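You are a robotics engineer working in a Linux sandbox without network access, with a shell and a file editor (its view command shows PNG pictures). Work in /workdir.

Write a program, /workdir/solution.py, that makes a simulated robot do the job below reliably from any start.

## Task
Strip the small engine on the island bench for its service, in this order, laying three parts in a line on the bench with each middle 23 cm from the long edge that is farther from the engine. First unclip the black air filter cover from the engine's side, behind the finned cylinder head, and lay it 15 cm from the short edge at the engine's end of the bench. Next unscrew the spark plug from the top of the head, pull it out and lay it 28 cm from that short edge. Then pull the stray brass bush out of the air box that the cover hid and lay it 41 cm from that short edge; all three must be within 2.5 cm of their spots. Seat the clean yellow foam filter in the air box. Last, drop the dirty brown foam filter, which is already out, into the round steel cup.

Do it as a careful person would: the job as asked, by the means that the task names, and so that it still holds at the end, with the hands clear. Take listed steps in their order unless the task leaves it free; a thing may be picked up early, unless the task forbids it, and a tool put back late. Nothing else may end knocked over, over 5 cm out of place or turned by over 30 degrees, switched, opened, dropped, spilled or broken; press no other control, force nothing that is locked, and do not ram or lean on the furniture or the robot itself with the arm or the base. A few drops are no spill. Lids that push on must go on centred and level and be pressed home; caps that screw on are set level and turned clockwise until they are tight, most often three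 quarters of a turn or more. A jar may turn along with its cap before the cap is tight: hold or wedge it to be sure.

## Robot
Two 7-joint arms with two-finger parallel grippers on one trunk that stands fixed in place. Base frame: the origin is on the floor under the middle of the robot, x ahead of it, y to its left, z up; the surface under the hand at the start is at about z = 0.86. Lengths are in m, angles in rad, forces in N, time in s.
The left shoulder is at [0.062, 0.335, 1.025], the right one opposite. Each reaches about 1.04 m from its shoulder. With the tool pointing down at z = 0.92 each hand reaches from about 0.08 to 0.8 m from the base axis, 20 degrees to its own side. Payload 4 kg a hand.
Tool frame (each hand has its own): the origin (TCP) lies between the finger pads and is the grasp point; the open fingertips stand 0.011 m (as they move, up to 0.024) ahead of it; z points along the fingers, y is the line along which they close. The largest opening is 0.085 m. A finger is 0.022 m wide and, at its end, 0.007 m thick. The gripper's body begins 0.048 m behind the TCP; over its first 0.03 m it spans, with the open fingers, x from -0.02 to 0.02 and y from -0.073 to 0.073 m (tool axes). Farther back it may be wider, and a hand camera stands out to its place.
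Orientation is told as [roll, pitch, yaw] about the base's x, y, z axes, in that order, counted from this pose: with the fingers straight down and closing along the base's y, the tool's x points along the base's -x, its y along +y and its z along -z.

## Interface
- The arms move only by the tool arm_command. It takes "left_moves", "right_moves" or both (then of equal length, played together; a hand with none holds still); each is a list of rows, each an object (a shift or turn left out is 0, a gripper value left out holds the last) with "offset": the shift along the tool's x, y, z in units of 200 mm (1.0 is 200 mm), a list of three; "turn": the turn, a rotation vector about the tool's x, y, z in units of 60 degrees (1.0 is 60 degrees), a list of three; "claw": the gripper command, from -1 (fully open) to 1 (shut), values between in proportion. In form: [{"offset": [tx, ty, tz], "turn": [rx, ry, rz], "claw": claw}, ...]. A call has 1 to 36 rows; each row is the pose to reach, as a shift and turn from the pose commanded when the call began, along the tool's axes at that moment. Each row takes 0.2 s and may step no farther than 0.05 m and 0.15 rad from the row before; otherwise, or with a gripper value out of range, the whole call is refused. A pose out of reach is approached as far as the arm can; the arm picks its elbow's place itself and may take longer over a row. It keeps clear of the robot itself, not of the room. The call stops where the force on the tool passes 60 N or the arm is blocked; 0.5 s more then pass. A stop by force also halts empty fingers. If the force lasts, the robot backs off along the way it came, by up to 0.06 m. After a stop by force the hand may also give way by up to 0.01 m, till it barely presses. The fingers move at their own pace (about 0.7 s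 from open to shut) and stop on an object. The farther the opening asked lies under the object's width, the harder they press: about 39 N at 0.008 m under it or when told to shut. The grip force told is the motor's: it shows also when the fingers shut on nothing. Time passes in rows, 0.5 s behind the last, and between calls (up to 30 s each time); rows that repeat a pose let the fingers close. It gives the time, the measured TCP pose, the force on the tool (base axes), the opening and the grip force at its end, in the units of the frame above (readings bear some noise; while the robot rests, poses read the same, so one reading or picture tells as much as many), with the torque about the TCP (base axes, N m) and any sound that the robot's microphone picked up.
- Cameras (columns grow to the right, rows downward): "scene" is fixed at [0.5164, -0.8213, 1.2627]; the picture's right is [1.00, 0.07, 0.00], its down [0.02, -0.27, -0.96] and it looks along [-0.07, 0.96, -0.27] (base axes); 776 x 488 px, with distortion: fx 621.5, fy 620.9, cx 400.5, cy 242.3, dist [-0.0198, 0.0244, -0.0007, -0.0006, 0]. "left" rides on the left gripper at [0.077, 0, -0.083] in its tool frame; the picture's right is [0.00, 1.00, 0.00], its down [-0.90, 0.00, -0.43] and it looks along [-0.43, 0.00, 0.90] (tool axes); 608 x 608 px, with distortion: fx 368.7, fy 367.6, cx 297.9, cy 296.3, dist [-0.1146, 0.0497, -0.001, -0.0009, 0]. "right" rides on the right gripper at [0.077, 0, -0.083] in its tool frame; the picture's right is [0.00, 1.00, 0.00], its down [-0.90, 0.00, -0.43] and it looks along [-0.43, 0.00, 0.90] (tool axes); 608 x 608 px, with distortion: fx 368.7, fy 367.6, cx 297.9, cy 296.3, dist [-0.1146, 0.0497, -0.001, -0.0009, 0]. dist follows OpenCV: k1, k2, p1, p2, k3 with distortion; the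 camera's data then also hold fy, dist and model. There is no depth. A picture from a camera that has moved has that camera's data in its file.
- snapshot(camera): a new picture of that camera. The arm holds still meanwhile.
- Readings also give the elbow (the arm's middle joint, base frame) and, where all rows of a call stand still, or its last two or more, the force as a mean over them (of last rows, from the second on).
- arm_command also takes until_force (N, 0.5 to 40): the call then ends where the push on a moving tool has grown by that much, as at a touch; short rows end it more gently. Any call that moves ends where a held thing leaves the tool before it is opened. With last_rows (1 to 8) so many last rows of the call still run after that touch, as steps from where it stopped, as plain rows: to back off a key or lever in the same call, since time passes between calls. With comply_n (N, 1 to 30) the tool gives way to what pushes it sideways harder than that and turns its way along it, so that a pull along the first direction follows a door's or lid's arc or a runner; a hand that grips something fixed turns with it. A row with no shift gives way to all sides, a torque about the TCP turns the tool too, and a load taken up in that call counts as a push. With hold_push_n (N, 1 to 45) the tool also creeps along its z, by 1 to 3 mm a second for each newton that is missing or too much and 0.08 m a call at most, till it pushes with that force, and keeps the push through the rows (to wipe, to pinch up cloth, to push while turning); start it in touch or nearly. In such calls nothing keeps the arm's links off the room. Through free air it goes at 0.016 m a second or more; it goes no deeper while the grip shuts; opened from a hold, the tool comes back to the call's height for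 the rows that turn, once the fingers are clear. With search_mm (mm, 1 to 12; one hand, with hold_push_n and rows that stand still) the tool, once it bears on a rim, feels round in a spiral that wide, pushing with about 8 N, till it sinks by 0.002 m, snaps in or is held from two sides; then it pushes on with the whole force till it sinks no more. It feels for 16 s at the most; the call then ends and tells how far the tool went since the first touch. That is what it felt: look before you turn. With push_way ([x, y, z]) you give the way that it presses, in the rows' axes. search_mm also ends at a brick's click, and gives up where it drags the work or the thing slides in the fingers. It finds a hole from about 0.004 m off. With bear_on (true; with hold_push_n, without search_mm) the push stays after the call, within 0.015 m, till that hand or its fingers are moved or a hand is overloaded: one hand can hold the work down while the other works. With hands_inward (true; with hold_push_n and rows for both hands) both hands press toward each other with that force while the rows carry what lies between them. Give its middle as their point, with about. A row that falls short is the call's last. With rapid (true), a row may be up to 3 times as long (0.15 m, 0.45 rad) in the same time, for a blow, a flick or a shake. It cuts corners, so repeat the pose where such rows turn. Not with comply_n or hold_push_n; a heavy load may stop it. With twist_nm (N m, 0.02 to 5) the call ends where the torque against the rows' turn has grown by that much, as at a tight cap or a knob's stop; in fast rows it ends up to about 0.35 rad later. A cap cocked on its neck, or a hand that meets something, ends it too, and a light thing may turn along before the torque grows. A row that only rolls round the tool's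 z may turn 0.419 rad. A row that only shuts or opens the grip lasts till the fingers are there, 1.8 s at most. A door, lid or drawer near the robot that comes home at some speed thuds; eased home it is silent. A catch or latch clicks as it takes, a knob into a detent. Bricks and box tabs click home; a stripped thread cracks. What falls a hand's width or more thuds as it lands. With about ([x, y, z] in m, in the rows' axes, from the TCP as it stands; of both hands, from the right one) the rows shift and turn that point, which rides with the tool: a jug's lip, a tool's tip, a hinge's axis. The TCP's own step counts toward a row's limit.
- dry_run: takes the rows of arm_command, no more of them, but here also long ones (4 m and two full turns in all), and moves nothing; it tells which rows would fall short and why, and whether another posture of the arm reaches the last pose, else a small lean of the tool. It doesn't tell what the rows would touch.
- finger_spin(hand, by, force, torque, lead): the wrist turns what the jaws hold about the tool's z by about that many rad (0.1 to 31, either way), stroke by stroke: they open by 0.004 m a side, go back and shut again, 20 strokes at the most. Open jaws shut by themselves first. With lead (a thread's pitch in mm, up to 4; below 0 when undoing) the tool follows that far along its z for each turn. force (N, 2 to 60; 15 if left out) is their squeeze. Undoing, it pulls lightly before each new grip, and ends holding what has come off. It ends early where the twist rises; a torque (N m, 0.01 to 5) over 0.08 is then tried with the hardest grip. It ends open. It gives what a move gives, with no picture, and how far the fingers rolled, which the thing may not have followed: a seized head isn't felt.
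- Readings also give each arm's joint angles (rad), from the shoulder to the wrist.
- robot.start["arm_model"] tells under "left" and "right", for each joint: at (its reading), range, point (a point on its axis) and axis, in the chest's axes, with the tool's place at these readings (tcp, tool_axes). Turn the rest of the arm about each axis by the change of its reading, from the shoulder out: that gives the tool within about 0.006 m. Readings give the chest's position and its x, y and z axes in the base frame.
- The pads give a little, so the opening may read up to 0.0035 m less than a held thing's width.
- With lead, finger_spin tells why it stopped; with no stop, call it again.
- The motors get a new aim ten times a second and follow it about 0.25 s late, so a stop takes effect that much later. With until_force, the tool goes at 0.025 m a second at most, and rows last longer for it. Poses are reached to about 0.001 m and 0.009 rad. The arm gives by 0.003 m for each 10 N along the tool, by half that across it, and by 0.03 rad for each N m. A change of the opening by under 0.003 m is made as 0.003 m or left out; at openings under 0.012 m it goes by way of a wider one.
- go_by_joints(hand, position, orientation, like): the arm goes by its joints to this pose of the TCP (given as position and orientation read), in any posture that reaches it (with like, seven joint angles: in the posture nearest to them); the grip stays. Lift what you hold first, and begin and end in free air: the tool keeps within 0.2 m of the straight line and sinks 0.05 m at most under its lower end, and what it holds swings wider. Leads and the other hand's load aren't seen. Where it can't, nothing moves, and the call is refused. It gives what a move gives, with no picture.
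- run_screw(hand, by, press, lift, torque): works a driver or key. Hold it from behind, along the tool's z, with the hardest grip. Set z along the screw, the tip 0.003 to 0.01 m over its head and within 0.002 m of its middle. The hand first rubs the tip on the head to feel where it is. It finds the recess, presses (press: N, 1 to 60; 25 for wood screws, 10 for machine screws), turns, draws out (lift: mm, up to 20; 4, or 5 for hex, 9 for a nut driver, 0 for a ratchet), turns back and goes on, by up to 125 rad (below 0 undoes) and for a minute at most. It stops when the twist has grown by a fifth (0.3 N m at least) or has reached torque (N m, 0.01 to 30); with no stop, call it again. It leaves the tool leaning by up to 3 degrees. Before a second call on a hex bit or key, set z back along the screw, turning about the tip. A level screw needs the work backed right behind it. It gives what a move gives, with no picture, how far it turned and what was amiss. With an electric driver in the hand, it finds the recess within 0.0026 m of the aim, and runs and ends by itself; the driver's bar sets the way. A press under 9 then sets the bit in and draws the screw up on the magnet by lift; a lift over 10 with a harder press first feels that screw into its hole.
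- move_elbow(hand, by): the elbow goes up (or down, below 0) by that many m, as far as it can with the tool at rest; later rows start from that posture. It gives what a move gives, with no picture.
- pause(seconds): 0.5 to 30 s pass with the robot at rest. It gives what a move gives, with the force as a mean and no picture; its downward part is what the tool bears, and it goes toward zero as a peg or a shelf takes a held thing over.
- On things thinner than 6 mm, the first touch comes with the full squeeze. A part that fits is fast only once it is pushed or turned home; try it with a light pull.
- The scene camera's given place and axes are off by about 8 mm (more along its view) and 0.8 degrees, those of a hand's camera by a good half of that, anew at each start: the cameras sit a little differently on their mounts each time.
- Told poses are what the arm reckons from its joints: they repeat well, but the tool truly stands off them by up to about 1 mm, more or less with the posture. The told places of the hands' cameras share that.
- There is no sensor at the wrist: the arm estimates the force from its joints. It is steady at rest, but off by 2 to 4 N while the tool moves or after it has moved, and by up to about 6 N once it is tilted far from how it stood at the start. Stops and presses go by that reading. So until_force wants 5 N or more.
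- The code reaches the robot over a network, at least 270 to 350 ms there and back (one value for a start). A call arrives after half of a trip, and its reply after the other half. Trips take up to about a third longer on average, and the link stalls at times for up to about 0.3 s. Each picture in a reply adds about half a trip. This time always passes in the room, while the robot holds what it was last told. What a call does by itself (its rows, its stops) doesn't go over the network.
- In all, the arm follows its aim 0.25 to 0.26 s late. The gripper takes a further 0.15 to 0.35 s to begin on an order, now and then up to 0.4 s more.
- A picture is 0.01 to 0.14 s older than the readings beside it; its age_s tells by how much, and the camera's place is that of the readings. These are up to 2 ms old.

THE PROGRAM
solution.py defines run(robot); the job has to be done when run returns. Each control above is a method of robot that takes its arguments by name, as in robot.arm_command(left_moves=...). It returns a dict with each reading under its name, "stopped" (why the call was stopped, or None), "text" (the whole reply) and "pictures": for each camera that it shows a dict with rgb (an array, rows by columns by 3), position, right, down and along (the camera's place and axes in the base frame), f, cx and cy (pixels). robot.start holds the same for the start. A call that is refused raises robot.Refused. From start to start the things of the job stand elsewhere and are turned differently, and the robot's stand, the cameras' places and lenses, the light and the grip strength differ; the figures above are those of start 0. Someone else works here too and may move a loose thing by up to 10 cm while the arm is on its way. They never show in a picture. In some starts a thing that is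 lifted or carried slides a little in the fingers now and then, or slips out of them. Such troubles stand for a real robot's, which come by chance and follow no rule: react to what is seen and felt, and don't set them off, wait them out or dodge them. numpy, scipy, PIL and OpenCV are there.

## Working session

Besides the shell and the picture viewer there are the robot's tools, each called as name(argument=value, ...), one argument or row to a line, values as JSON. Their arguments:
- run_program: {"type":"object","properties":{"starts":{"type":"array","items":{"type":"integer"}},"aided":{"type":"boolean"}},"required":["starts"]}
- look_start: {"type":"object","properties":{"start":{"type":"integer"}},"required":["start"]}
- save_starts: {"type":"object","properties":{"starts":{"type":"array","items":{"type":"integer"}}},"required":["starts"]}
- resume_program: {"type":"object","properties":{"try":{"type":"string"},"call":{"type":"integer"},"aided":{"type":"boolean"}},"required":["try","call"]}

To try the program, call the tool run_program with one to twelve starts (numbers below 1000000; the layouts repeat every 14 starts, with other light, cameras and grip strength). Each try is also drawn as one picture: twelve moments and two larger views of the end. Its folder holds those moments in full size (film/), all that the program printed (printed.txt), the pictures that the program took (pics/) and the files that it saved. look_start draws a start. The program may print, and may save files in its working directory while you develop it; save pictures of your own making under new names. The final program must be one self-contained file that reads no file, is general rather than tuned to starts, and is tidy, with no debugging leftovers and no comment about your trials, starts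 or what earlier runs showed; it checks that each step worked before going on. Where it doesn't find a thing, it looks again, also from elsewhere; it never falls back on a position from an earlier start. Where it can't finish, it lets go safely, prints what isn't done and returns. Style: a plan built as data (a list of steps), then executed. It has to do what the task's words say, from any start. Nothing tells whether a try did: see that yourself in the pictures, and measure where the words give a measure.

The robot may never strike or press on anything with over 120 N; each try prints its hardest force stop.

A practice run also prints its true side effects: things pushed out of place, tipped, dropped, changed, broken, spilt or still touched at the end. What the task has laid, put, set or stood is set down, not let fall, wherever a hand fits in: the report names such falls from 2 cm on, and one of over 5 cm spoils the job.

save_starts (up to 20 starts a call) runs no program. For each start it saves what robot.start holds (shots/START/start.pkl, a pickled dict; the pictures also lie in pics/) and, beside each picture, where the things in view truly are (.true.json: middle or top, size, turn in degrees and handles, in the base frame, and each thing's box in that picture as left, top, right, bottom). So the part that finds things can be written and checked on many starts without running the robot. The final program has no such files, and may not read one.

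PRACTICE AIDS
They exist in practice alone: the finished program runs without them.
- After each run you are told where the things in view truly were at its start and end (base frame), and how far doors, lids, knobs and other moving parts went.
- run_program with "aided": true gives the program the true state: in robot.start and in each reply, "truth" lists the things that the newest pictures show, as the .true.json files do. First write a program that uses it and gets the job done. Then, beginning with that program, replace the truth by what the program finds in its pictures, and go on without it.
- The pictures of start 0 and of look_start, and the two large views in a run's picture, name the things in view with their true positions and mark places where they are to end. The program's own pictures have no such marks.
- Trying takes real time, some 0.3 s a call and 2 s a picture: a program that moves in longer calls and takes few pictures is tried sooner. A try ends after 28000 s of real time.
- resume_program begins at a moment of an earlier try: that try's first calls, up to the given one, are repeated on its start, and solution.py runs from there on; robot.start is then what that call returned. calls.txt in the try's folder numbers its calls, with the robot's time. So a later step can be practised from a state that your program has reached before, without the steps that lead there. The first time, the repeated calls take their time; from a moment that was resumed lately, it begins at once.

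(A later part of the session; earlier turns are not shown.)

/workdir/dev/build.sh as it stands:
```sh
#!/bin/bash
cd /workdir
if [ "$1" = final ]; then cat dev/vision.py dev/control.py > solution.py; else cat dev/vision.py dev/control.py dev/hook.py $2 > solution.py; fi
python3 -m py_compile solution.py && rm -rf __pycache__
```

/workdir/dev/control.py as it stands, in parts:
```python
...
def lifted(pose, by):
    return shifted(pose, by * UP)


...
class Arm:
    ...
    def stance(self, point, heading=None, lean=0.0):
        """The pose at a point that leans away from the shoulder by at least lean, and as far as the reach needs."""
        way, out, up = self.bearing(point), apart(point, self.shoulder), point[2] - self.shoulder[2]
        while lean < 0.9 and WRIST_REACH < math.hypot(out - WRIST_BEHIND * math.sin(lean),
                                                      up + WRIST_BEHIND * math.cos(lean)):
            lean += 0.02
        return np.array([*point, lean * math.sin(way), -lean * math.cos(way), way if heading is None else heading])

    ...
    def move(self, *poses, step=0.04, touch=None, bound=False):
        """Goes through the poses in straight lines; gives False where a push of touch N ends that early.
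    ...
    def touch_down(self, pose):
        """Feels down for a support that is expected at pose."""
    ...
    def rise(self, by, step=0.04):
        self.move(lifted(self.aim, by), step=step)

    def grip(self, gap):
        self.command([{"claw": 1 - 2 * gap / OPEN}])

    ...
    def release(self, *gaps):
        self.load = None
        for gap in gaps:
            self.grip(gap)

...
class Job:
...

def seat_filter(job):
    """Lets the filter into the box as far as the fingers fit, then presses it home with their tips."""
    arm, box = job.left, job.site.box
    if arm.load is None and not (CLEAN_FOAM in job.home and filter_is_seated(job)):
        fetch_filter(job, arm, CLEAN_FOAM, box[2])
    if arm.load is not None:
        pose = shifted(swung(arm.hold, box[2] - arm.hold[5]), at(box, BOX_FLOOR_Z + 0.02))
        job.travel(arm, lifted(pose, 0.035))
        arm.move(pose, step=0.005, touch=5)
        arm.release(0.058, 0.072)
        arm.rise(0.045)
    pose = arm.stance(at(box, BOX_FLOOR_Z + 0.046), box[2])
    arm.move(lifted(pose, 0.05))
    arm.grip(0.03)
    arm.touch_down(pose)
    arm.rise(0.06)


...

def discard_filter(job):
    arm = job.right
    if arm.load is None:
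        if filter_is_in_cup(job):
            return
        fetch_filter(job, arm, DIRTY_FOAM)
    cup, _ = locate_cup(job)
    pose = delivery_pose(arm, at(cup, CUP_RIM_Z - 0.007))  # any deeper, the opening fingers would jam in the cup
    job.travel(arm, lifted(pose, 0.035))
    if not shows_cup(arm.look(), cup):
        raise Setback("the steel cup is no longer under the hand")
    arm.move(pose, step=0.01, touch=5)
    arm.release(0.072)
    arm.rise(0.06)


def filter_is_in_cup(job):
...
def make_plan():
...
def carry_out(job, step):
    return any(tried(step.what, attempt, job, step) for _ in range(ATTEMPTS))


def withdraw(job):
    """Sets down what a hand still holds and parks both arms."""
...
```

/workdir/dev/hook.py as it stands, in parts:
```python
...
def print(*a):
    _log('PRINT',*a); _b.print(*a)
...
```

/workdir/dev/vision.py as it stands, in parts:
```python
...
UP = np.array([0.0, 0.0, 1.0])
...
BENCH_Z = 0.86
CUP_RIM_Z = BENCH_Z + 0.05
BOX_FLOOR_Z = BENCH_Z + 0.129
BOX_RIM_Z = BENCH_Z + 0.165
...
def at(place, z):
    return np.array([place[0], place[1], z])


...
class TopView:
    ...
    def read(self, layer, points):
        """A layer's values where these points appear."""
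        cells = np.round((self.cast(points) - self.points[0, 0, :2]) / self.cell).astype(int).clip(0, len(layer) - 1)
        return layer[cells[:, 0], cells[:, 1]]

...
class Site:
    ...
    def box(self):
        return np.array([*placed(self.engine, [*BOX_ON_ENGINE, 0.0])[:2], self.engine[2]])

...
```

View /workdir/runs/021_start205/film.png

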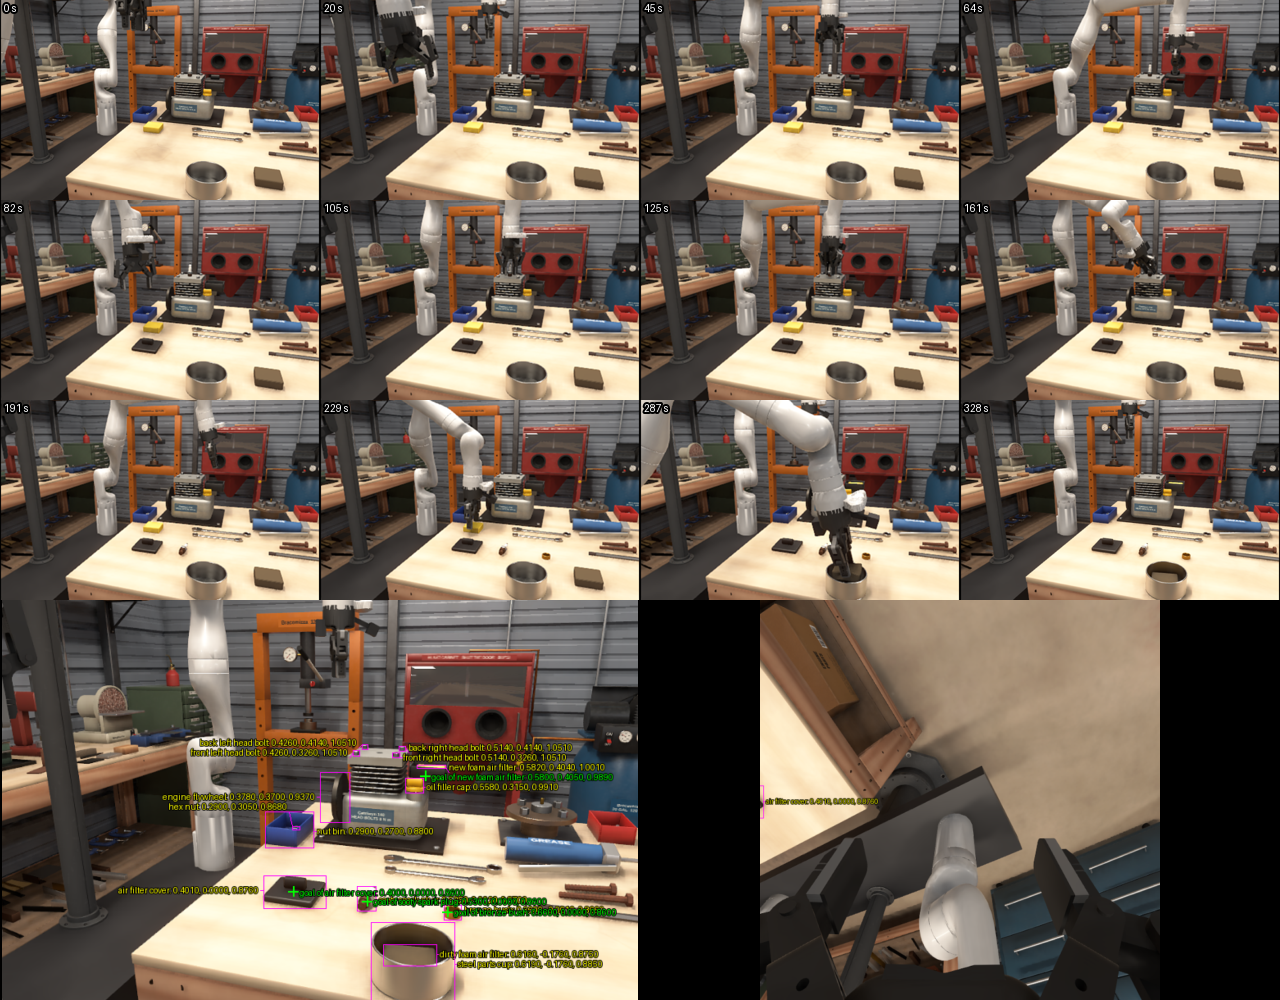

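run_program(
  starts=[207,208,209,210,211,212,213],
)

```text
start 207: the program ran to its end; ended at 311 s after 158 calls; force stops 0; side effects: none; picture: runs/022_start207/film.png
truly, at the start (base frame, m): air filter cover middle [0.58, 0.355, 1.036], turned 0.0 degrees; island bench top top [1.05, 0.12, 0.86], turned 0.0 degrees; sooty spark plug middle [0.47, 0.32, 1.067], turned 0.0 degrees; new foam air filter middle [0.37, 0.1, 0.872]; engine air box top [0.58, 0.355, 0.989], turned 0.0 degrees; dirty foam air filter middle [0.77, -0.15, 0.872]; steel parts cup middle [0.337, -0.17, 0.885], turned -11.0 degrees; front left head bolt middle [0.426, 0.276, 1.051], turned to 150.0 degrees (shut 0.0, open 240.0); back left head bolt middle [0.426, 0.364, 1.051], turned to 240.0 degrees (shut 0.0, open 240.0); front right head bolt middle [0.514, 0.276, 1.051], turned to 150.0 degrees (shut 0.0, open 240.0); back right head bolt middle [0.514, 0.364, 1.051], turned to 240.0 degrees (shut 0.0, open 240.0); engine flywheel middle [0.378, 0.32, 0.937], turned to 0.0 degrees (shut 0.0, open 360.0); oil filler cap middle [0.558, 0.265, 0.991], turned 0.0 degrees; nut bin middle [0.29, 0.22, 0.88], turned 180.0 degrees; hex nut middle [0.29, 0.189, 0.868], turned -140.0 degrees; hex nut middle [0.29, 0.222, 0.868], turned -160.0 degrees
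truly, at the end (base frame, m): air filter cover middle [0.399, -0.05, 0.876], turned 1.0 degrees; sooty spark plug middle [0.525, -0.048, 0.87], turned 174.0 degrees; bronze bush middle [0.659, -0.05, 0.866], turned 145.0 degrees; new foam air filter middle [0.578, 0.355, 1.001]; engine air box top [0.58, 0.355, 0.989], turned 0.0 degrees; dirty foam air filter middle [0.338, -0.17, 0.875]; steel parts cup middle [0.337, -0.17, 0.885], turned -11.0 degrees; back left head bolt middle [0.426, 0.364, 1.051], turned to 240.0 degrees (shut 0.0, open 240.0); back right head bolt middle [0.514, 0.364, 1.051], turned to 240.0 degrees (shut 0.0, open 240.0); front left head bolt middle [0.426, 0.276, 1.051], turned to 150.0 degrees (shut 0.0, open 240.0); front right head bolt middle [0.514, 0.276, 1.051], turned to 150.0 degrees (shut 0.0, open 240.0); engine flywheel middle [0.378, 0.32, 0.937], turned to 0.0 degrees (shut 0.0, open 360.0); oil filler cap middle [0.558, 0.265, 0.991], turned 0.0 degrees; hex nut middle [0.29, 0.255, 0.868], turned 180.0 degrees; nut bin middle [0.29, 0.22, 0.88], turned 180.0 degrees
truly, parts that move: front left head bolt turns from 0 (shut) to 240 (open) degrees: 150 at the start, 150 to 150 on the way, 150 at the end; back left head bolt turns from 0 (shut) to 240 (open) degrees: 240 at the start, 240 to 240 on the way, 240 at the end; front right head bolt turns from 0 (shut) to 240 (open) degrees: 150 at the start, 150 to 150 on the way, 150 at the end; back right head bolt turns from 0 (shut) to 240 (open) degrees: 240 at the start, 240 to 240 on the way, 240 at the end; engine flywheel turns from 0 (shut) to 360 (open) degrees: 0 at the start, 0 to 0 on the way, 0 at the end; front left wheel nut turns from 0 (shut) to 240 (open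) degrees: 150 at the start, 150 to 150 on the way, 150 at the end; back left wheel nut turns from 0 (shut) to 240 (open) degrees: 240 at the start, 240 to 240 on the way, 240 at the end; front right wheel nut turns from 0 (shut) to 240 (open) degrees: 240 at the start, 240 to 240 on the way, 240 at the end
The job is done.

start 208: the program ran to its end; ended at 306 s after 158 calls; force stops 0; side effects: none; picture: runs/022_start208/film.png
truly, at the start (base frame, m): air filter cover middle [0.53, 0.305, 1.036], turned 0.0 degrees; island bench top top [1.0, 0.07, 0.86], turned 0.0 degrees; sooty spark plug middle [0.42, 0.27, 1.067], turned 0.0 degrees; new foam air filter middle [0.32, 0.05, 0.872]; engine air box top [0.53, 0.305, 0.989], turned 0.0 degrees; dirty foam air filter middle [0.72, -0.2, 0.872]; steel parts cup middle [0.464, -0.265, 0.885], turned 167.0 degrees; front left head bolt middle [0.376, 0.226, 1.051], turned to 150.0 degrees (shut 0.0, open 240.0); front right head bolt middle [0.464, 0.226, 1.051], turned to 150.0 degrees (shut 0.0, open 240.0); back left head bolt middle [0.376, 0.314, 1.051], turned to 240.0 degrees (shut 0.0, open 240.0); back right head bolt middle [0.464, 0.314, 1.051], turned to 240.0 degrees (shut 0.0, open 240.0); oil filler cap middle [0.508, 0.215, 0.991], turned 0.0 degrees; engine flywheel middle [0.328, 0.27, 0.937], turned to 0.0 degrees (shut 0.0, open 360.0); nut bin middle [0.24, 0.17, 0.88], turned 180.0 degrees; hex nut middle [0.24, 0.139, 0.868], turned -140.0 degrees; hex nut middle [0.24, 0.172, 0.868], turned -160.0 degrees
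truly, at the end (base frame, m): air filter cover middle [0.35, -0.098, 0.876], turned 0.0 degrees; sooty spark plug middle [0.488, -0.098, 0.87], turned -14.0 degrees; bronze bush middle [0.611, -0.098, 0.866], turned 145.0 degrees; new foam air filter middle [0.529, 0.304, 1.001]; engine air box top [0.53, 0.305, 0.989], turned 0.0 degrees; dirty foam air filter middle [0.464, -0.266, 0.875]; steel parts cup middle [0.464, -0.265, 0.885], turned 167.0 degrees; back left head bolt middle [0.376, 0.314, 1.051], turned to 240.0 degrees (shut 0.0, open 240.0); back right head bolt middle [0.464, 0.314, 1.051], turned to 240.0 degrees (shut 0.0, open 240.0); front left head bolt middle [0.376, 0.226, 1.051], turned to 150.0 degrees (shut 0.0, open 240.0); front right head bolt middle [0.464, 0.226, 1.051], turned to 150.0 degrees (shut 0.0, open 240.0); engine flywheel middle [0.328, 0.27, 0.937], turned to 0.0 degrees (shut 0.0, open 360.0); oil filler cap middle [0.508, 0.215, 0.991], turned 0.0 degrees; hex nut middle [0.24, 0.205, 0.868], turned 180.0 degrees
truly, parts that move: front left head bolt turns from 0 (shut) to 240 (open) degrees: 150 at the start, 150 to 150 on the way, 150 at the end; front right head bolt turns from 0 (shut) to 240 (open) degrees: 150 at the start, 150 to 150 on the way, 150 at the end; back left head bolt turns from 0 (shut) to 240 (open) degrees: 240 at the start, 240 to 240 on the way, 240 at the end; back right head bolt turns from 0 (shut) to 240 (open) degrees: 240 at the start, 240 to 240 on the way, 240 at the end; engine flywheel turns from 0 (shut) to 360 (open) degrees: 0 at the start, 0 to 0 on the way, 0 at the end; front left wheel nut turns from 0 (shut) to 240 (open) degrees: 150 at the start, 150 to 150 on the way, 150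 at the end; back left wheel nut turns from 0 (shut) to 240 (open) degrees: 240 at the start, 240 to 240 on the way, 240 at the end; front right wheel nut turns from 0 (shut) to 240 (open) degrees: 240 at the start, 240 to 240 on the way, 240 at the end
The job is done.

start 209: the program ran to its end; ended at 342 s after 171 calls; force stops 0; side effects: none; picture: runs/022_start209/film.png
truly, at the start (base frame, m): air filter cover middle [0.53, 0.355, 1.036], turned 0.0 degrees; island bench top top [1.0, 0.12, 0.86], turned 0.0 degrees; sooty spark plug middle [0.42, 0.32, 1.067], turned 0.0 degrees; new foam air filter middle [0.32, 0.1, 0.872]; engine air box top [0.53, 0.355, 0.989], turned 0.0 degrees; dirty foam air filter middle [0.72, -0.15, 0.872]; steel parts cup middle [0.554, -0.183, 0.885], turned 132.0 degrees; front left head bolt middle [0.376, 0.276, 1.051], turned to 150.0 degrees (shut 0.0, open 240.0); front right head bolt middle [0.464, 0.276, 1.051], turned to 150.0 degrees (shut 0.0, open 240.0); back left head bolt middle [0.376, 0.364, 1.051], turned to 240.0 degrees (shut 0.0, open 240.0); back right head bolt middle [0.464, 0.364, 1.051], turned to 240.0 degrees (shut 0.0, open 240.0); oil filler cap middle [0.508, 0.265, 0.991], turned 0.0 degrees; engine flywheel middle [0.328, 0.32, 0.937], turned to 0.0 degrees (shut 0.0, open 360.0); nut bin middle [0.24, 0.22, 0.88], turned 180.0 degrees; hex nut middle [0.24, 0.222, 0.868], turned -160.0 degrees; hex nut middle [0.24, 0.189, 0.868], turned -140.0 degrees
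truly, at the end (base frame, m): air filter cover middle [0.35, -0.049, 0.876], turned 0.0 degrees; sooty spark plug middle [0.475, -0.045, 0.87], turned 171.0 degrees; bronze bush middle [0.612, -0.049, 0.866], turned 142.0 degrees; new foam air filter middle [0.533, 0.355, 1.001]; engine air box top [0.53, 0.355, 0.989], turned 0.0 degrees; dirty foam air filter middle [0.555, -0.183, 0.875]; steel parts cup middle [0.554, -0.183, 0.885], turned 132.0 degrees; back left head bolt middle [0.376, 0.364, 1.051], turned to 240.0 degrees (shut 0.0, open 240.0); back right head bolt middle [0.464, 0.364, 1.051], turned to 240.0 degrees (shut 0.0, open 240.0); front left head bolt middle [0.376, 0.276, 1.051], turned to 150.0 degrees (shut 0.0, open 240.0); front right head bolt middle [0.464, 0.276, 1.051], turned to 150.0 degrees (shut 0.0, open 240.0); engine flywheel middle [0.328, 0.32, 0.937], turned to 0.0 degrees (shut 0.0, open 360.0); oil filler cap middle [0.508, 0.265, 0.991], turned 0.0 degrees; hex nut middle [0.24, 0.255, 0.868], turned 180.0 degrees; nut bin middle [0.24, 0.22, 0.88], turned 180.0 degrees
truly, parts that move: front left head bolt turns from 0 (shut) to 240 (open) degrees: 150 at the start, 150 to 150 on the way, 150 at the end; front right head bolt turns from 0 (shut) to 240 (open) degrees: 150 at the start, 150 to 150 on the way, 150 at the end; back left head bolt turns from 0 (shut) to 240 (open) degrees: 240 at the start, 240 to 240 on the way, 240 at the end; back right head bolt turns from 0 (shut) to 240 (open) degrees: 240 at the start, 240 to 240 on the way, 240 at the end; engine flywheel turns from 0 (shut) to 360 (open) degrees: 0 at the start, 0 to 0 on the way, 0 at the end; front left wheel nut turns from 0 (shut) to 240 (open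) degrees: 150 at the start, 150 to 150 on the way, 150 at the end; back left wheel nut turns from 0 (shut) to 240 (open) degrees: 240 at the start, 240 to 240 on the way, 240 at the end; front right wheel nut turns from 0 (shut) to 240 (open) degrees: 240 at the start, 240 to 240 on the way, 240 at the end
unclip the air filter cover and lay it on its spot: the air filter cover slipped out of the fingers
The job is done.

start 210: the program ran to its end; ended at 321 s after 164 calls; force stops 0; side effects: none; picture: runs/022_start210/film.png
truly, at the start (base frame, m): air filter cover middle [0.58, 0.305, 1.036], turned 0.0 degrees; island bench top top [1.05, 0.07, 0.86], turned 0.0 degrees; sooty spark plug middle [0.47, 0.27, 1.067], turned 0.0 degrees; new foam air filter middle [0.37, 0.05, 0.872]; engine air box top [0.58, 0.305, 0.989], turned 0.0 degrees; dirty foam air filter middle [0.77, -0.2, 0.872]; steel parts cup middle [0.659, -0.194, 0.885], turned -143.0 degrees; front left head bolt middle [0.426, 0.226, 1.051], turned to 150.0 degrees (shut 0.0, open 240.0); back left head bolt middle [0.426, 0.314, 1.051], turned to 240.0 degrees (shut 0.0, open 240.0); front right head bolt middle [0.514, 0.226, 1.051], turned to 150.0 degrees (shut 0.0, open 240.0); back right head bolt middle [0.514, 0.314, 1.051], turned to 240.0 degrees (shut 0.0, open 240.0); engine flywheel middle [0.378, 0.27, 0.937], turned to 0.0 degrees (shut 0.0, open 360.0); oil filler cap middle [0.558, 0.215, 0.991], turned 0.0 degrees; nut bin middle [0.29, 0.17, 0.88], turned -180.0 degrees; hex nut middle [0.29, 0.172, 0.868], turned -160.0 degrees; hex nut middle [0.29, 0.205, 0.868], turned -180.0 degrees
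truly, at the end (base frame, m): air filter cover middle [0.402, -0.099, 0.876], turned 0.0 degrees; sooty spark plug middle [0.527, -0.095, 0.87], turned 170.0 degrees; bronze bush middle [0.661, -0.096, 0.866], turned 148.0 degrees; new foam air filter middle [0.579, 0.306, 1.001]; engine air box top [0.58, 0.305, 0.989], turned 0.0 degrees; dirty foam air filter middle [0.659, -0.195, 0.875]; steel parts cup middle [0.659, -0.194, 0.885], turned -143.0 degrees; back left head bolt middle [0.426, 0.314, 1.051], turned to 240.0 degrees (shut 0.0, open 240.0); back right head bolt middle [0.514, 0.314, 1.051], turned to 240.0 degrees (shut 0.0, open 240.0); front left head bolt middle [0.426, 0.226, 1.051], turned to 150.0 degrees (shut 0.0, open 240.0); front right head bolt middle [0.514, 0.226, 1.051], turned to 150.0 degrees (shut 0.0, open 240.0); engine flywheel middle [0.378, 0.27, 0.937], turned to 0.0 degrees (shut 0.0, open 360.0); oil filler cap middle [0.558, 0.215, 0.991], turned 0.0 degrees; hex nut middle [0.29, 0.205, 0.868], turned -180.0 degrees; nut bin middle [0.29, 0.17, 0.88], turned -180.0 degrees
truly, parts that move: front left head bolt turns from 0 (shut) to 240 (open) degrees: 150 at the start, 150 to 150 on the way, 150 at the end; back left head bolt turns from 0 (shut) to 240 (open) degrees: 240 at the start, 240 to 240 on the way, 240 at the end; front right head bolt turns from 0 (shut) to 240 (open) degrees: 150 at the start, 150 to 150 on the way, 150 at the end; back right head bolt turns from 0 (shut) to 240 (open) degrees: 240 at the start, 240 to 240 on the way, 240 at the end; engine flywheel turns from 0 (shut) to 360 (open) degrees: 0 at the start, 0 to 0 on the way, 0 at the end; front left wheel nut turns from 0 (shut) to 240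 (open) degrees: 150 at the start, 150 to 150 on the way, 150 at the end; back left wheel nut turns from 0 (shut) to 240 (open) degrees: 240 at the start, 240 to 240 on the way, 240 at the end; front right wheel nut turns from 0 (shut) to 240 (open) degrees: 240 at the start, 240 to 240 on the way, 240 at the end
The job is done.

start 211: the program ran to its end; ended at 325 s after 159 calls; force stops 0; side effects: none; picture: runs/022_start211/film.png
truly, at the start (base frame, m): air filter cover middle [0.58, 0.405, 1.036], turned 0.0 degrees; island bench top top [1.05, 0.17, 0.86], turned 0.0 degrees; sooty spark plug middle [0.47, 0.37, 1.067], turned 0.0 degrees; new foam air filter middle [0.37, 0.15, 0.872]; engine air box top [0.58, 0.405, 0.989], turned 0.0 degrees; dirty foam air filter middle [0.77, -0.1, 0.872]; steel parts cup middle [0.659, -0.179, 0.885], turned 74.0 degrees; back left head bolt middle [0.426, 0.414, 1.051], turned to 240.0 degrees (shut 0.0, open 240.0); front left head bolt middle [0.426, 0.326, 1.051], turned to 150.0 degrees (shut 0.0, open 240.0); engine flywheel middle [0.378, 0.37, 0.937], turned to 0.0 degrees (shut 0.0, open 360.0); front right head bolt middle [0.514, 0.326, 1.051], turned to 150.0 degrees (shut 0.0, open 240.0)
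truly, at the end (base frame, m): air filter cover middle [0.402, 0.0, 0.876], turned 0.0 degrees; sooty spark plug middle [0.537, 0.003, 0.87], turned -3.0 degrees; bronze bush middle [0.662, 0.0, 0.866], turned 143.0 degrees; new foam air filter middle [0.578, 0.404, 1.001]; engine air box top [0.58, 0.405, 0.989], turned 0.0 degrees; dirty foam air filter middle [0.659, -0.179, 0.875]; steel parts cup middle [0.659, -0.179, 0.885], turned 74.0 degrees; back left head bolt middle [0.426, 0.414, 1.051], turned to 240.0 degrees (shut 0.0, open 240.0); front left head bolt middle [0.426, 0.326, 1.051], turned to 150.0 degrees (shut 0.0, open 240.0); back right head bolt middle [0.514, 0.414, 1.051], turned to 240.0 degrees (shut 0.0, open 240.0); front right head bolt middle [0.514, 0.326, 1.051], turned to 150.0 degrees (shut 0.0, open 240.0); engine flywheel middle [0.378, 0.37, 0.937], turned to 0.0 degrees (shut 0.0, open 360.0); oil filler cap middle [0.558, 0.315, 0.991], turned 0.0 degrees; hex nut middle [0.29, 0.305, 0.868], turned 180.0 degrees; nut bin middle [0.29, 0.27, 0.88], turned 180.0 degrees
truly, parts that move: back left head bolt turns from 0 (shut) to 240 (open) degrees: 240 at the start, 240 to 240 on the way, 240 at the end; front left head bolt turns from 0 (shut) to 240 (open) degrees: 150 at the start, 150 to 150 on the way, 150 at the end; engine flywheel turns from 0 (shut) to 360 (open) degrees: 0 at the start, 0 to 0 on the way, 0 at the end; front right head bolt turns from 0 (shut) to 240 (open) degrees: 150 at the start, 150 to 150 on the way, 150 at the end; back right head bolt turns from 0 (shut) to 240 (open) degrees: 240 at the start, 240 to 240 on the way, 240 at the end; front left wheel nut turns from 0 (shut) to 240 (open) degrees: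 150 at the start, 150 to 150 on the way, 150 at the end; back left wheel nut turns from 0 (shut) to 240 (open) degrees: 240 at the start, 240 to 240 on the way, 240 at the end; front right wheel nut turns from 0 (shut) to 240 (open) degrees: 240 at the start, 240 to 240 on the way, 240 at the end
The job is done.

start 212: the program ran to its end; ended at 320 s after 160 calls; force stops 0; side effects: none; picture: runs/022_start212/film.png
truly, at the start (base frame, m): air filter cover middle [0.63, 0.355, 1.036], turned 0.0 degrees; island bench top top [1.1, 0.12, 0.86], turned 0.0 degrees; sooty spark plug middle [0.52, 0.32, 1.067], turned 0.0 degrees; new foam air filter middle [0.42, 0.1, 0.872]; engine air box top [0.63, 0.355, 0.989], turned 0.0 degrees; dirty foam air filter middle [0.82, -0.15, 0.872]; steel parts cup middle [0.44, -0.175, 0.885], turned 78.0 degrees; front left head bolt middle [0.476, 0.276, 1.051], turned to 150.0 degrees (shut 0.0, open 240.0); back left head bolt middle [0.476, 0.364, 1.051], turned to 240.0 degrees (shut 0.0, open 240.0); front right head bolt middle [0.564, 0.276, 1.051], turned to 150.0 degrees (shut 0.0, open 240.0); engine flywheel middle [0.428, 0.32, 0.937], turned to 0.0 degrees (shut 0.0, open 360.0); back right head bolt middle [0.564, 0.364, 1.051], turned to 240.0 degrees (shut 0.0, open 240.0); nut bin middle [0.34, 0.22, 0.88], turned 180.0 degrees; hex nut middle [0.34, 0.222, 0.868], turned -160.0 degrees; hex nut middle [0.34, 0.255, 0.868], turned 180.0 degrees; hex nut middle [0.34, 0.189, 0.868], turned -140.0 degrees
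truly, at the end (base frame, m): air filter cover middle [0.453, -0.05, 0.876], turned 0.0 degrees; sooty spark plug middle [0.586, -0.046, 0.87], turned -1.0 degrees; bronze bush middle [0.713, -0.049, 0.866], turned 147.0 degrees; new foam air filter middle [0.634, 0.355, 1.001]; engine air box top [0.63, 0.355, 0.989], turned 0.0 degrees; dirty foam air filter middle [0.442, -0.172, 0.894]; steel parts cup middle [0.44, -0.175, 0.885], turned 78.0 degrees; back left head bolt middle [0.476, 0.364, 1.051], turned to 240.0 degrees (shut 0.0, open 240.0); front left head bolt middle [0.476, 0.276, 1.051], turned to 150.0 degrees (shut 0.0, open 240.0); back right head bolt middle [0.564, 0.364, 1.051], turned to 240.0 degrees (shut 0.0, open 240.0); engine flywheel middle [0.428, 0.32, 0.937], turned to 0.0 degrees (shut 0.0, open 360.0); front right head bolt middle [0.564, 0.276, 1.051], turned to 150.0 degrees (shut 0.0, open 240.0); oil filler cap middle [0.608, 0.265, 0.991], turned 0.0 degrees; hex nut middle [0.34, 0.255, 0.868], turned 180.0 degrees; nut bin middle [0.34, 0.22, 0.88], turned 180.0 degrees; hex nut middle [0.34, 0.222, 0.868], turned -160.0 degrees
truly, parts that move: front left head bolt turns from 0 (shut) to 240 (open) degrees: 150 at the start, 150 to 150 on the way, 150 at the end; back left head bolt turns from 0 (shut) to 240 (open) degrees: 240 at the start, 240 to 240 on the way, 240 at the end; front right head bolt turns from 0 (shut) to 240 (open) degrees: 150 at the start, 150 to 150 on the way, 150 at the end; engine flywheel turns from 0 (shut) to 360 (open) degrees: 0 at the start, 0 to 0 on the way, 0 at the end; back right head bolt turns from 0 (shut) to 240 (open) degrees: 240 at the start, 240 to 240 on the way, 240 at the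 end; front left wheel nut turns from 0 (shut) to 240 (open) degrees: 150 at the start, 150 to 150 on the way, 150 at the end; back left wheel nut turns from 0 (shut) to 240 (open) degrees: 240 at the start, 240 to 240 on the way, 240 at the end; front right wheel nut turns from 0 (shut) to 240 (open) degrees: 240 at the start, 240 to 240 on the way, 240 at the end
The job is done.

start 213: the program ran to its end; ended at 313 s after 159 calls; force stops 0; side effects: none; picture: runs/022_start213/film.png
truly, at the start (base frame, m): air filter cover middle [0.53, 0.305, 1.036], turned 0.0 degrees; island bench top top [1.0, 0.07, 0.86], turned 0.0 degrees; sooty spark plug middle [0.42, 0.27, 1.067], turned 0.0 degrees; new foam air filter middle [0.32, 0.05, 0.872]; engine air box top [0.53, 0.305, 0.989], turned 0.0 degrees; dirty foam air filter middle [0.72, -0.2, 0.872]; steel parts cup middle [0.378, -0.23, 0.885], turned -115.0 degrees; front left head bolt middle [0.376, 0.226, 1.051], turned to 150.0 degrees (shut 0.0, open 240.0); front right head bolt middle [0.464, 0.226, 1.051], turned to 150.0 degrees (shut 0.0, open 240.0); back left head bolt middle [0.376, 0.314, 1.051], turned to 240.0 degrees (shut 0.0, open 240.0); back right head bolt middle [0.464, 0.314, 1.051], turned to 240.0 degrees (shut 0.0, open 240.0); oil filler cap middle [0.508, 0.215, 0.991], turned 0.0 degrees; engine flywheel middle [0.328, 0.27, 0.937], turned to 0.0 degrees (shut 0.0, open 360.0); nut bin middle [0.24, 0.17, 0.88], turned 180.0 degrees; hex nut middle [0.24, 0.172, 0.868], turned -160.0 degrees; hex nut middle [0.24, 0.205, 0.868], turned 180.0 degrees
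truly, at the end (base frame, m): air filter cover middle [0.35, -0.1, 0.876], turned 0.0 degrees; sooty spark plug middle [0.476, -0.096, 0.87], turned 168.0 degrees; bronze bush middle [0.61, -0.099, 0.866], turned 145.0 degrees; new foam air filter middle [0.528, 0.305, 1.001]; engine air box top [0.53, 0.305, 0.989], turned 0.0 degrees; dirty foam air filter middle [0.378, -0.23, 0.875]; steel parts cup middle [0.378, -0.23, 0.885], turned -115.0 degrees; back left head bolt middle [0.376, 0.314, 1.051], turned to 240.0 degrees (shut 0.0, open 240.0); back right head bolt middle [0.464, 0.314, 1.051], turned to 240.0 degrees (shut 0.0, open 240.0); front left head bolt middle [0.376, 0.226, 1.051], turned to 150.0 degrees (shut 0.0, open 240.0); front right head bolt middle [0.464, 0.226, 1.051], turned to 150.0 degrees (shut 0.0, open 240.0); engine flywheel middle [0.328, 0.27, 0.937], turned to 0.0 degrees (shut 0.0, open 360.0); oil filler cap middle [0.508, 0.215, 0.991], turned 0.0 degrees; hex nut middle [0.24, 0.205, 0.868], turned 180.0 degrees
truly, parts that move: front left head bolt turns from 0 (shut) to 240 (open) degrees: 150 at the start, 150 to 150 on the way, 150 at the end; front right head bolt turns from 0 (shut) to 240 (open) degrees: 150 at the start, 150 to 150 on the way, 150 at the end; back left head bolt turns from 0 (shut) to 240 (open) degrees: 240 at the start, 240 to 240 on the way, 240 at the end; back right head bolt turns from 0 (shut) to 240 (open) degrees: 240 at the start, 240 to 240 on the way, 240 at the end; engine flywheel turns from 0 (shut) to 360 (open) degrees: 0 at the start, 0 to 0 on the way, 0 at the end; front left wheel nut turns from 0 (shut) to 240 (open) degrees: 150 at the start, 150 to 150 on the way, 150 at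 the end; back left wheel nut turns from 0 (shut) to 240 (open) degrees: 240 at the start, 240 to 240 on the way, 240 at the end; front right wheel nut turns from 0 (shut) to 240 (open) degrees: 240 at the start, 240 to 240 on the way, 240 at the end
The job is done.
```

```bash
cd /workdir && ls runs/022_start212/pics | tail -12; tail -32 runs/022_start212/calls.txt | cut -c1-160 | head -22; python3 - <<'P'
from PIL import Image
import glob
f=sorted(glob.glob('/workdir/runs/022_start212/pics/*right.png'))[-4:]
print(f)
im=Image.new('RGB',(1216,1216))
for i,x in enumerate(f): im.paste(Image.open(x),((i%2)*608,(i//2)*608))
im.resize((1000,1000)).save('/workdir/z.png')
P
```

```text
180_right.json
180_right.png
184_left.json
184_left.png
186_left.json
186_left.png
188_left.json
188_left.png
190_left.json
190_left.png
194_right.json
194_right.png
129 266.3 s arm_command
130 266.6 s snapshot
131 269.0 s arm_command
132 269.3 s snapshot
133 271.0 s arm_command
134 272.2 s arm_command
135 274.6 s arm_command
136 276.2 s arm_command
137 276.6 s snapshot
138 281.9 s arm_command
139 282.2 s snapshot
140 284.0 s arm_command
141 284.3 s snapshot
142 286.7 s arm_command
143 288.4 s arm_command
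144 289.7 s arm_command
145 291.3 s arm_command
146 292.8 s arm_command
147 293.1 s snapshot
148 296.2 s arm_command
149 300.2 s arm_command
150 300.5 s snapshot
['/workdir/runs/022_start212/pics/172_right.png', '/workdir/runs/022_start212/pics/174_right.png', '/workdir/runs/022_start212/pics/180_right.png', '/workdir/runs/022_start212/pics/194_right.png']
```

View /workdir/z.png

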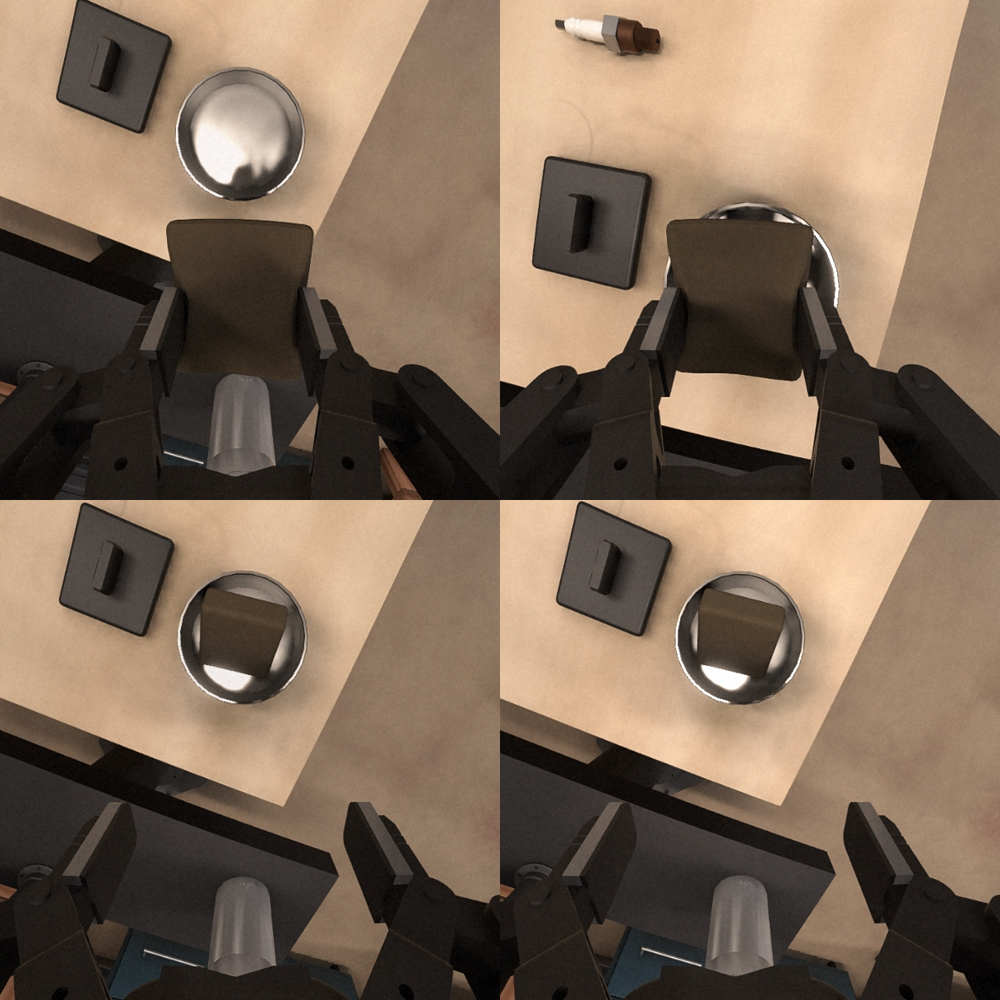

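```bash
cd /workdir && cp solution.py dev/solution_14of14.py && python3 - <<'P'
p='dev/control.py'; s=open(p).read()
s=s.replace('''def seat_filter(job):
    """Lets the filter into the box as far as the fingers fit, then presses it home with their tips."""''','''def press_filter(arm, floor, heading):
    """Presses a filter lightly down onto the floor under it with the fingertips."""
    pose = arm.stance(floor + 0.046 * UP, heading)
    arm.move(lifted(pose, 0.05))
    arm.grip(0.03)
    arm.touch_down(pose)
    arm.rise(0.06)


def seat_filter(job):
    """Lets the filter into the box as far as the fingers fit, then presses it home."""''')
s=s.replace('''    pose = arm.stance(at(box, BOX_FLOOR_Z + 0.046), box[2])
    arm.move(lifted(pose, 0.05))
    arm.grip(0.03)
    arm.touch_down(pose)
    arm.rise(0.06)
''','''    press_filter(arm, at(box, BOX_FLOOR_Z), box[2])
''')
s=s.replace('''def discard_filter(job):
    arm = job.right''','''def discard_filter(job):
    """Drops the filter from the cup's mouth, then sees to it that no corner stays caught on the wall."""
    arm = job.right''')
s=s.replace('''    arm.release(0.072)
    arm.rise(0.06)
''','''    arm.release(0.072)
    arm.rise(0.04)
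    press_filter(arm, at(cup, CUP_FLOOR_Z), pose[5])
''')
open(p,'w').write(s)
p='dev/vision.py'; s=open(p).read()
s=s.replace("CUP_RIM_Z = BENCH_Z + 0.05\n","CUP_FLOOR_Z = BENCH_Z + 0.003\nCUP_RIM_Z = BENCH_Z + 0.05\n")
open(p,'w').write(s)
P
cat > /tmp/extra.py <<'P'

_dp=delivery_pose
def delivery_pose(arm, foot):
    return _dp(arm, foot+_OFF)
_pf=press_filter
def press_filter(arm,floor,heading):
    o=arm.robot.snapshot(camera='right'); print('before',[x['centre'] for x in o['truth'] if 'dirty' in x['name'] or 'cup' in x['name']])
    _pf(arm,floor,heading)
def _run(robot):
    job=Job(robot); plan=make_plan(); carry_out(job,plan[0]); print(carry_out(job,plan[-1])); withdraw(job)
_OFF=np.array([0.006,0.006,0])
P
dev/build.sh dev /tmp/extra.py; head -3 runs/022_start212/calls.txt
```

```text
1 0.2 s snapshot
2 5.2 s arm_command
3 7.4 s arm_command
```

run_program(
  starts=[212,140,143],
  aided=true,
)

```text
start 212: the program ran to its end; ended at 104 s after 55 calls; force stops 0; side effects: none; picture: runs/023_start212/film.png
truly, at the start (base frame, m): air filter cover middle [0.63, 0.355, 1.036], turned 0.0 degrees; island bench top top [1.1, 0.12, 0.86], turned 0.0 degrees; sooty spark plug middle [0.52, 0.32, 1.067], turned 0.0 degrees; new foam air filter middle [0.42, 0.1, 0.872]; engine air box top [0.63, 0.355, 0.989], turned 0.0 degrees; dirty foam air filter middle [0.82, -0.15, 0.872]; steel parts cup middle [0.44, -0.175, 0.885], turned 78.0 degrees; front left head bolt middle [0.476, 0.276, 1.051], turned to 150.0 degrees (shut 0.0, open 240.0); back left head bolt middle [0.476, 0.364, 1.051], turned to 240.0 degrees (shut 0.0, open 240.0); front right head bolt middle [0.564, 0.276, 1.051], turned to 150.0 degrees (shut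 0.0, open 240.0); engine flywheel middle [0.428, 0.32, 0.937], turned to 0.0 degrees (shut 0.0, open 360.0); back right head bolt middle [0.564, 0.364, 1.051], turned to 240.0 degrees (shut 0.0, open 240.0); nut bin middle [0.34, 0.22, 0.88], turned 180.0 degrees; hex nut middle [0.34, 0.222, 0.868], turned -160.0 degrees; hex nut middle [0.34, 0.255, 0.868], turned 180.0 degrees; hex nut middle [0.34, 0.189, 0.868], turned -140.0 degrees
truly, at the end (base frame, m): air filter cover middle [0.63, 0.355, 1.036], turned 0.0 degrees; sooty spark plug middle [0.52, 0.32, 1.067], turned 0.0 degrees; new foam air filter middle [0.42, 0.1, 0.872]; engine air box top [0.63, 0.355, 0.989], turned 0.0 degrees; dirty foam air filter middle [0.421, -0.18, 0.875]; steel parts cup middle [0.418, -0.182, 0.885], turned 95.0 degrees; back left head bolt middle [0.476, 0.364, 1.051], turned to 240.0 degrees (shut 0.0, open 240.0); front left head bolt middle [0.476, 0.276, 1.051], turned to 150.0 degrees (shut 0.0, open 240.0); back right head bolt middle [0.564, 0.364, 1.051], turned to 240.0 degrees (shut 0.0, open 240.0); engine flywheel middle [0.428, 0.32, 0.937], turned to 0.0 degrees (shut 0.0, open 360.0); front right head bolt middle [0.564, 0.276, 1.051], turned to 150.0 degrees (shut 0.0, open 240.0); oil filler cap middle [0.608, 0.265, 0.991], turned 0.0 degrees; hex nut middle [0.34, 0.255, 0.868], turned 180.0 degrees; nut bin middle [0.34, 0.22, 0.88], turned 180.0 degrees; hex nut middle [0.34, 0.222, 0.868], turned -160.0 degrees; hex nut middle [0.34, 0.189, 0.868], turned -140.0 degrees
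truly, parts that move: front left head bolt turns from 0 (shut) to 240 (open) degrees: 150 at the start, 150 to 150 on the way, 150 at the end; back left head bolt turns from 0 (shut) to 240 (open) degrees: 240 at the start, 240 to 240 on the way, 240 at the end; front right head bolt turns from 0 (shut) to 240 (open) degrees: 150 at the start, 150 to 150 on the way, 150 at the end; engine flywheel turns from 0 (shut) to 360 (open) degrees: 0 at the start, 0 to 0 on the way, 0 at the end; back right head bolt turns from 0 (shut) to 240 (open) degrees: 240 at the start, 240 to 240 on the way, 240 at the end; grease gun lever turns from 0 (shut) to 14 (open) degrees: -0 at the start, -0 to -0 on the way, -0 at the end
before [[0.43, -0.166, 0.896], [0.44, -0.175, 0.885]]
True

start 140: the program ran to its end; ended at 108 s after 56 calls; force stops 0; side effects: none; picture: runs/023_start140/film.png
truly, at the start (base frame, m): air filter cover middle [0.58, 0.305, 1.036], turned 0.0 degrees; island bench top top [1.05, 0.07, 0.86], turned 0.0 degrees; sooty spark plug middle [0.47, 0.27, 1.067], turned 0.0 degrees; new foam air filter middle [0.37, 0.05, 0.872]; engine air box top [0.58, 0.305, 0.989], turned 0.0 degrees; dirty foam air filter middle [0.77, -0.2, 0.872]; steel parts cup middle [0.659, -0.194, 0.885], turned -143.0 degrees; back left head bolt middle [0.426, 0.314, 1.051], turned to 240.0 degrees (shut 0.0, open 240.0); back right head bolt middle [0.514, 0.314, 1.051], turned to 240.0 degrees (shut 0.0, open 240.0); front left head bolt middle [0.426, 0.226, 1.051], turned to 150.0 degrees (shut 0.0, open 240.0)
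truly, at the end (base frame, m): air filter cover middle [0.58, 0.305, 1.036], turned 0.0 degrees; sooty spark plug middle [0.47, 0.27, 1.067], turned 0.0 degrees; new foam air filter middle [0.37, 0.05, 0.872]; engine air box top [0.58, 0.305, 0.989], turned 0.0 degrees; dirty foam air filter middle [0.66, -0.19, 0.875]; steel parts cup middle [0.659, -0.194, 0.885], turned -143.0 degrees; back left head bolt middle [0.426, 0.314, 1.051], turned to 240.0 degrees (shut 0.0, open 240.0); back right head bolt middle [0.514, 0.314, 1.051], turned to 240.0 degrees (shut 0.0, open 240.0); front left head bolt middle [0.426, 0.226, 1.051], turned to 150.0 degrees (shut 0.0, open 240.0); front right head bolt middle [0.514, 0.226, 1.051], turned to 150.0 degrees (shut 0.0, open 240.0); engine flywheel middle [0.378, 0.27, 0.937], turned to 0.0 degrees (shut 0.0, open 360.0); oil filler cap middle [0.558, 0.215, 0.991], turned 0.0 degrees; hex nut middle [0.29, 0.205, 0.868], turned 180.0 degrees; nut bin middle [0.29, 0.17, 0.88], turned 180.0 degrees
truly, parts that move: back left head bolt turns from 0 (shut) to 240 (open) degrees: 240 at the start, 240 to 240 on the way, 240 at the end; back right head bolt turns from 0 (shut) to 240 (open) degrees: 240 at the start, 240 to 240 on the way, 240 at the end; front left head bolt turns from 0 (shut) to 240 (open) degrees: 150 at the start, 150 to 150 on the way, 150 at the end; front right head bolt turns from 0 (shut) to 240 (open) degrees: 150 at the start, 150 to 150 on the way, 150 at the end; engine flywheel turns from 0 (shut) to 360 (open) degrees: 0 at the start, 0 to 0 on the way, 0 at the end; grease gun lever turns from 0 (shut) to 14 (open) degrees: -0 at the start, -0 to -0 on the way, -0 at the end
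before [[0.66, -0.19, 0.875], [0.659, -0.194, 0.885]]
True

start 143: the program ran to its end; ended at 103 s after 52 calls; force stops 0; side effects: none; picture: runs/023_start143/film.png
truly, at the start (base frame, m): air filter cover middle [0.53, 0.305, 1.036], turned 0.0 degrees; island bench top top [1.0, 0.07, 0.86], turned 0.0 degrees; sooty spark plug middle [0.42, 0.27, 1.067], turned 0.0 degrees; new foam air filter middle [0.32, 0.05, 0.872]; engine air box top [0.53, 0.305, 0.989], turned 0.0 degrees; dirty foam air filter middle [0.72, -0.2, 0.872]; steel parts cup middle [0.378, -0.23, 0.885], turned -115.0 degrees; front left head bolt middle [0.376, 0.226, 1.051], turned to 150.0 degrees (shut 0.0, open 240.0); front right head bolt middle [0.464, 0.226, 1.051], turned to 150.0 degrees (shut 0.0, open 240.0); back left head bolt middle [0.376, 0.314, 1.051], turned to 240.0 degrees (shut 0.0, open 240.0); back right head bolt middle [0.464, 0.314, 1.051], turned to 240.0 degrees (shut 0.0, open 240.0); oil filler cap middle [0.508, 0.215, 0.991], turned 0.0 degrees; engine flywheel middle [0.328, 0.27, 0.937], turned to 0.0 degrees (shut 0.0, open 360.0); nut bin middle [0.24, 0.17, 0.88], turned 180.0 degrees; hex nut middle [0.24, 0.139, 0.868], turned -140.0 degrees; hex nut middle [0.24, 0.172, 0.868], turned -160.0 degrees
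truly, at the end (base frame, m): air filter cover middle [0.53, 0.305, 1.036], turned 0.0 degrees; island bench top top [1.0, 0.07, 0.86], turned 0.0 degrees; sooty spark plug middle [0.42, 0.27, 1.067], turned 0.0 degrees; new foam air filter middle [0.32, 0.05, 0.872]; engine air box top [0.53, 0.305, 0.989], turned 0.0 degrees; dirty foam air filter middle [0.379, -0.23, 0.875]; steel parts cup middle [0.378, -0.23, 0.885], turned -115.0 degrees; back left head bolt middle [0.376, 0.314, 1.051], turned to 240.0 degrees (shut 0.0, open 240.0); back right head bolt middle [0.464, 0.314, 1.051], turned to 240.0 degrees (shut 0.0, open 240.0); front left head bolt middle [0.376, 0.226, 1.051], turned to 150.0 degrees (shut 0.0, open 240.0); front right head bolt middle [0.464, 0.226, 1.051], turned to 150.0 degrees (shut 0.0, open 240.0); engine flywheel middle [0.328, 0.27, 0.937], turned to 0.0 degrees (shut 0.0, open 360.0); oil filler cap middle [0.508, 0.215, 0.991], turned 0.0 degrees; hex nut middle [0.24, 0.205, 0.868], turned 180.0 degrees
truly, parts that move: front left head bolt turns from 0 (shut) to 240 (open) degrees: 150 at the start, 150 to 150 on the way, 150 at the end; front right head bolt turns from 0 (shut) to 240 (open) degrees: 150 at the start, 150 to 150 on the way, 150 at the end; back left head bolt turns from 0 (shut) to 240 (open) degrees: 240 at the start, 240 to 240 on the way, 240 at the end; back right head bolt turns from 0 (shut) to 240 (open) degrees: 240 at the start, 240 to 240 on the way, 240 at the end; engine flywheel turns from 0 (shut) to 360 (open) degrees: 0 at the start, 0 to 0 on the way, 0 at the end; grease gun lever turns from 0 (shut) to 14 (open) degrees: -0 at the start, -0 to -0 on the way, -0 at the end
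before [[0.38, -0.228, 0.895], [0.378, -0.23, 0.885]]
True
```

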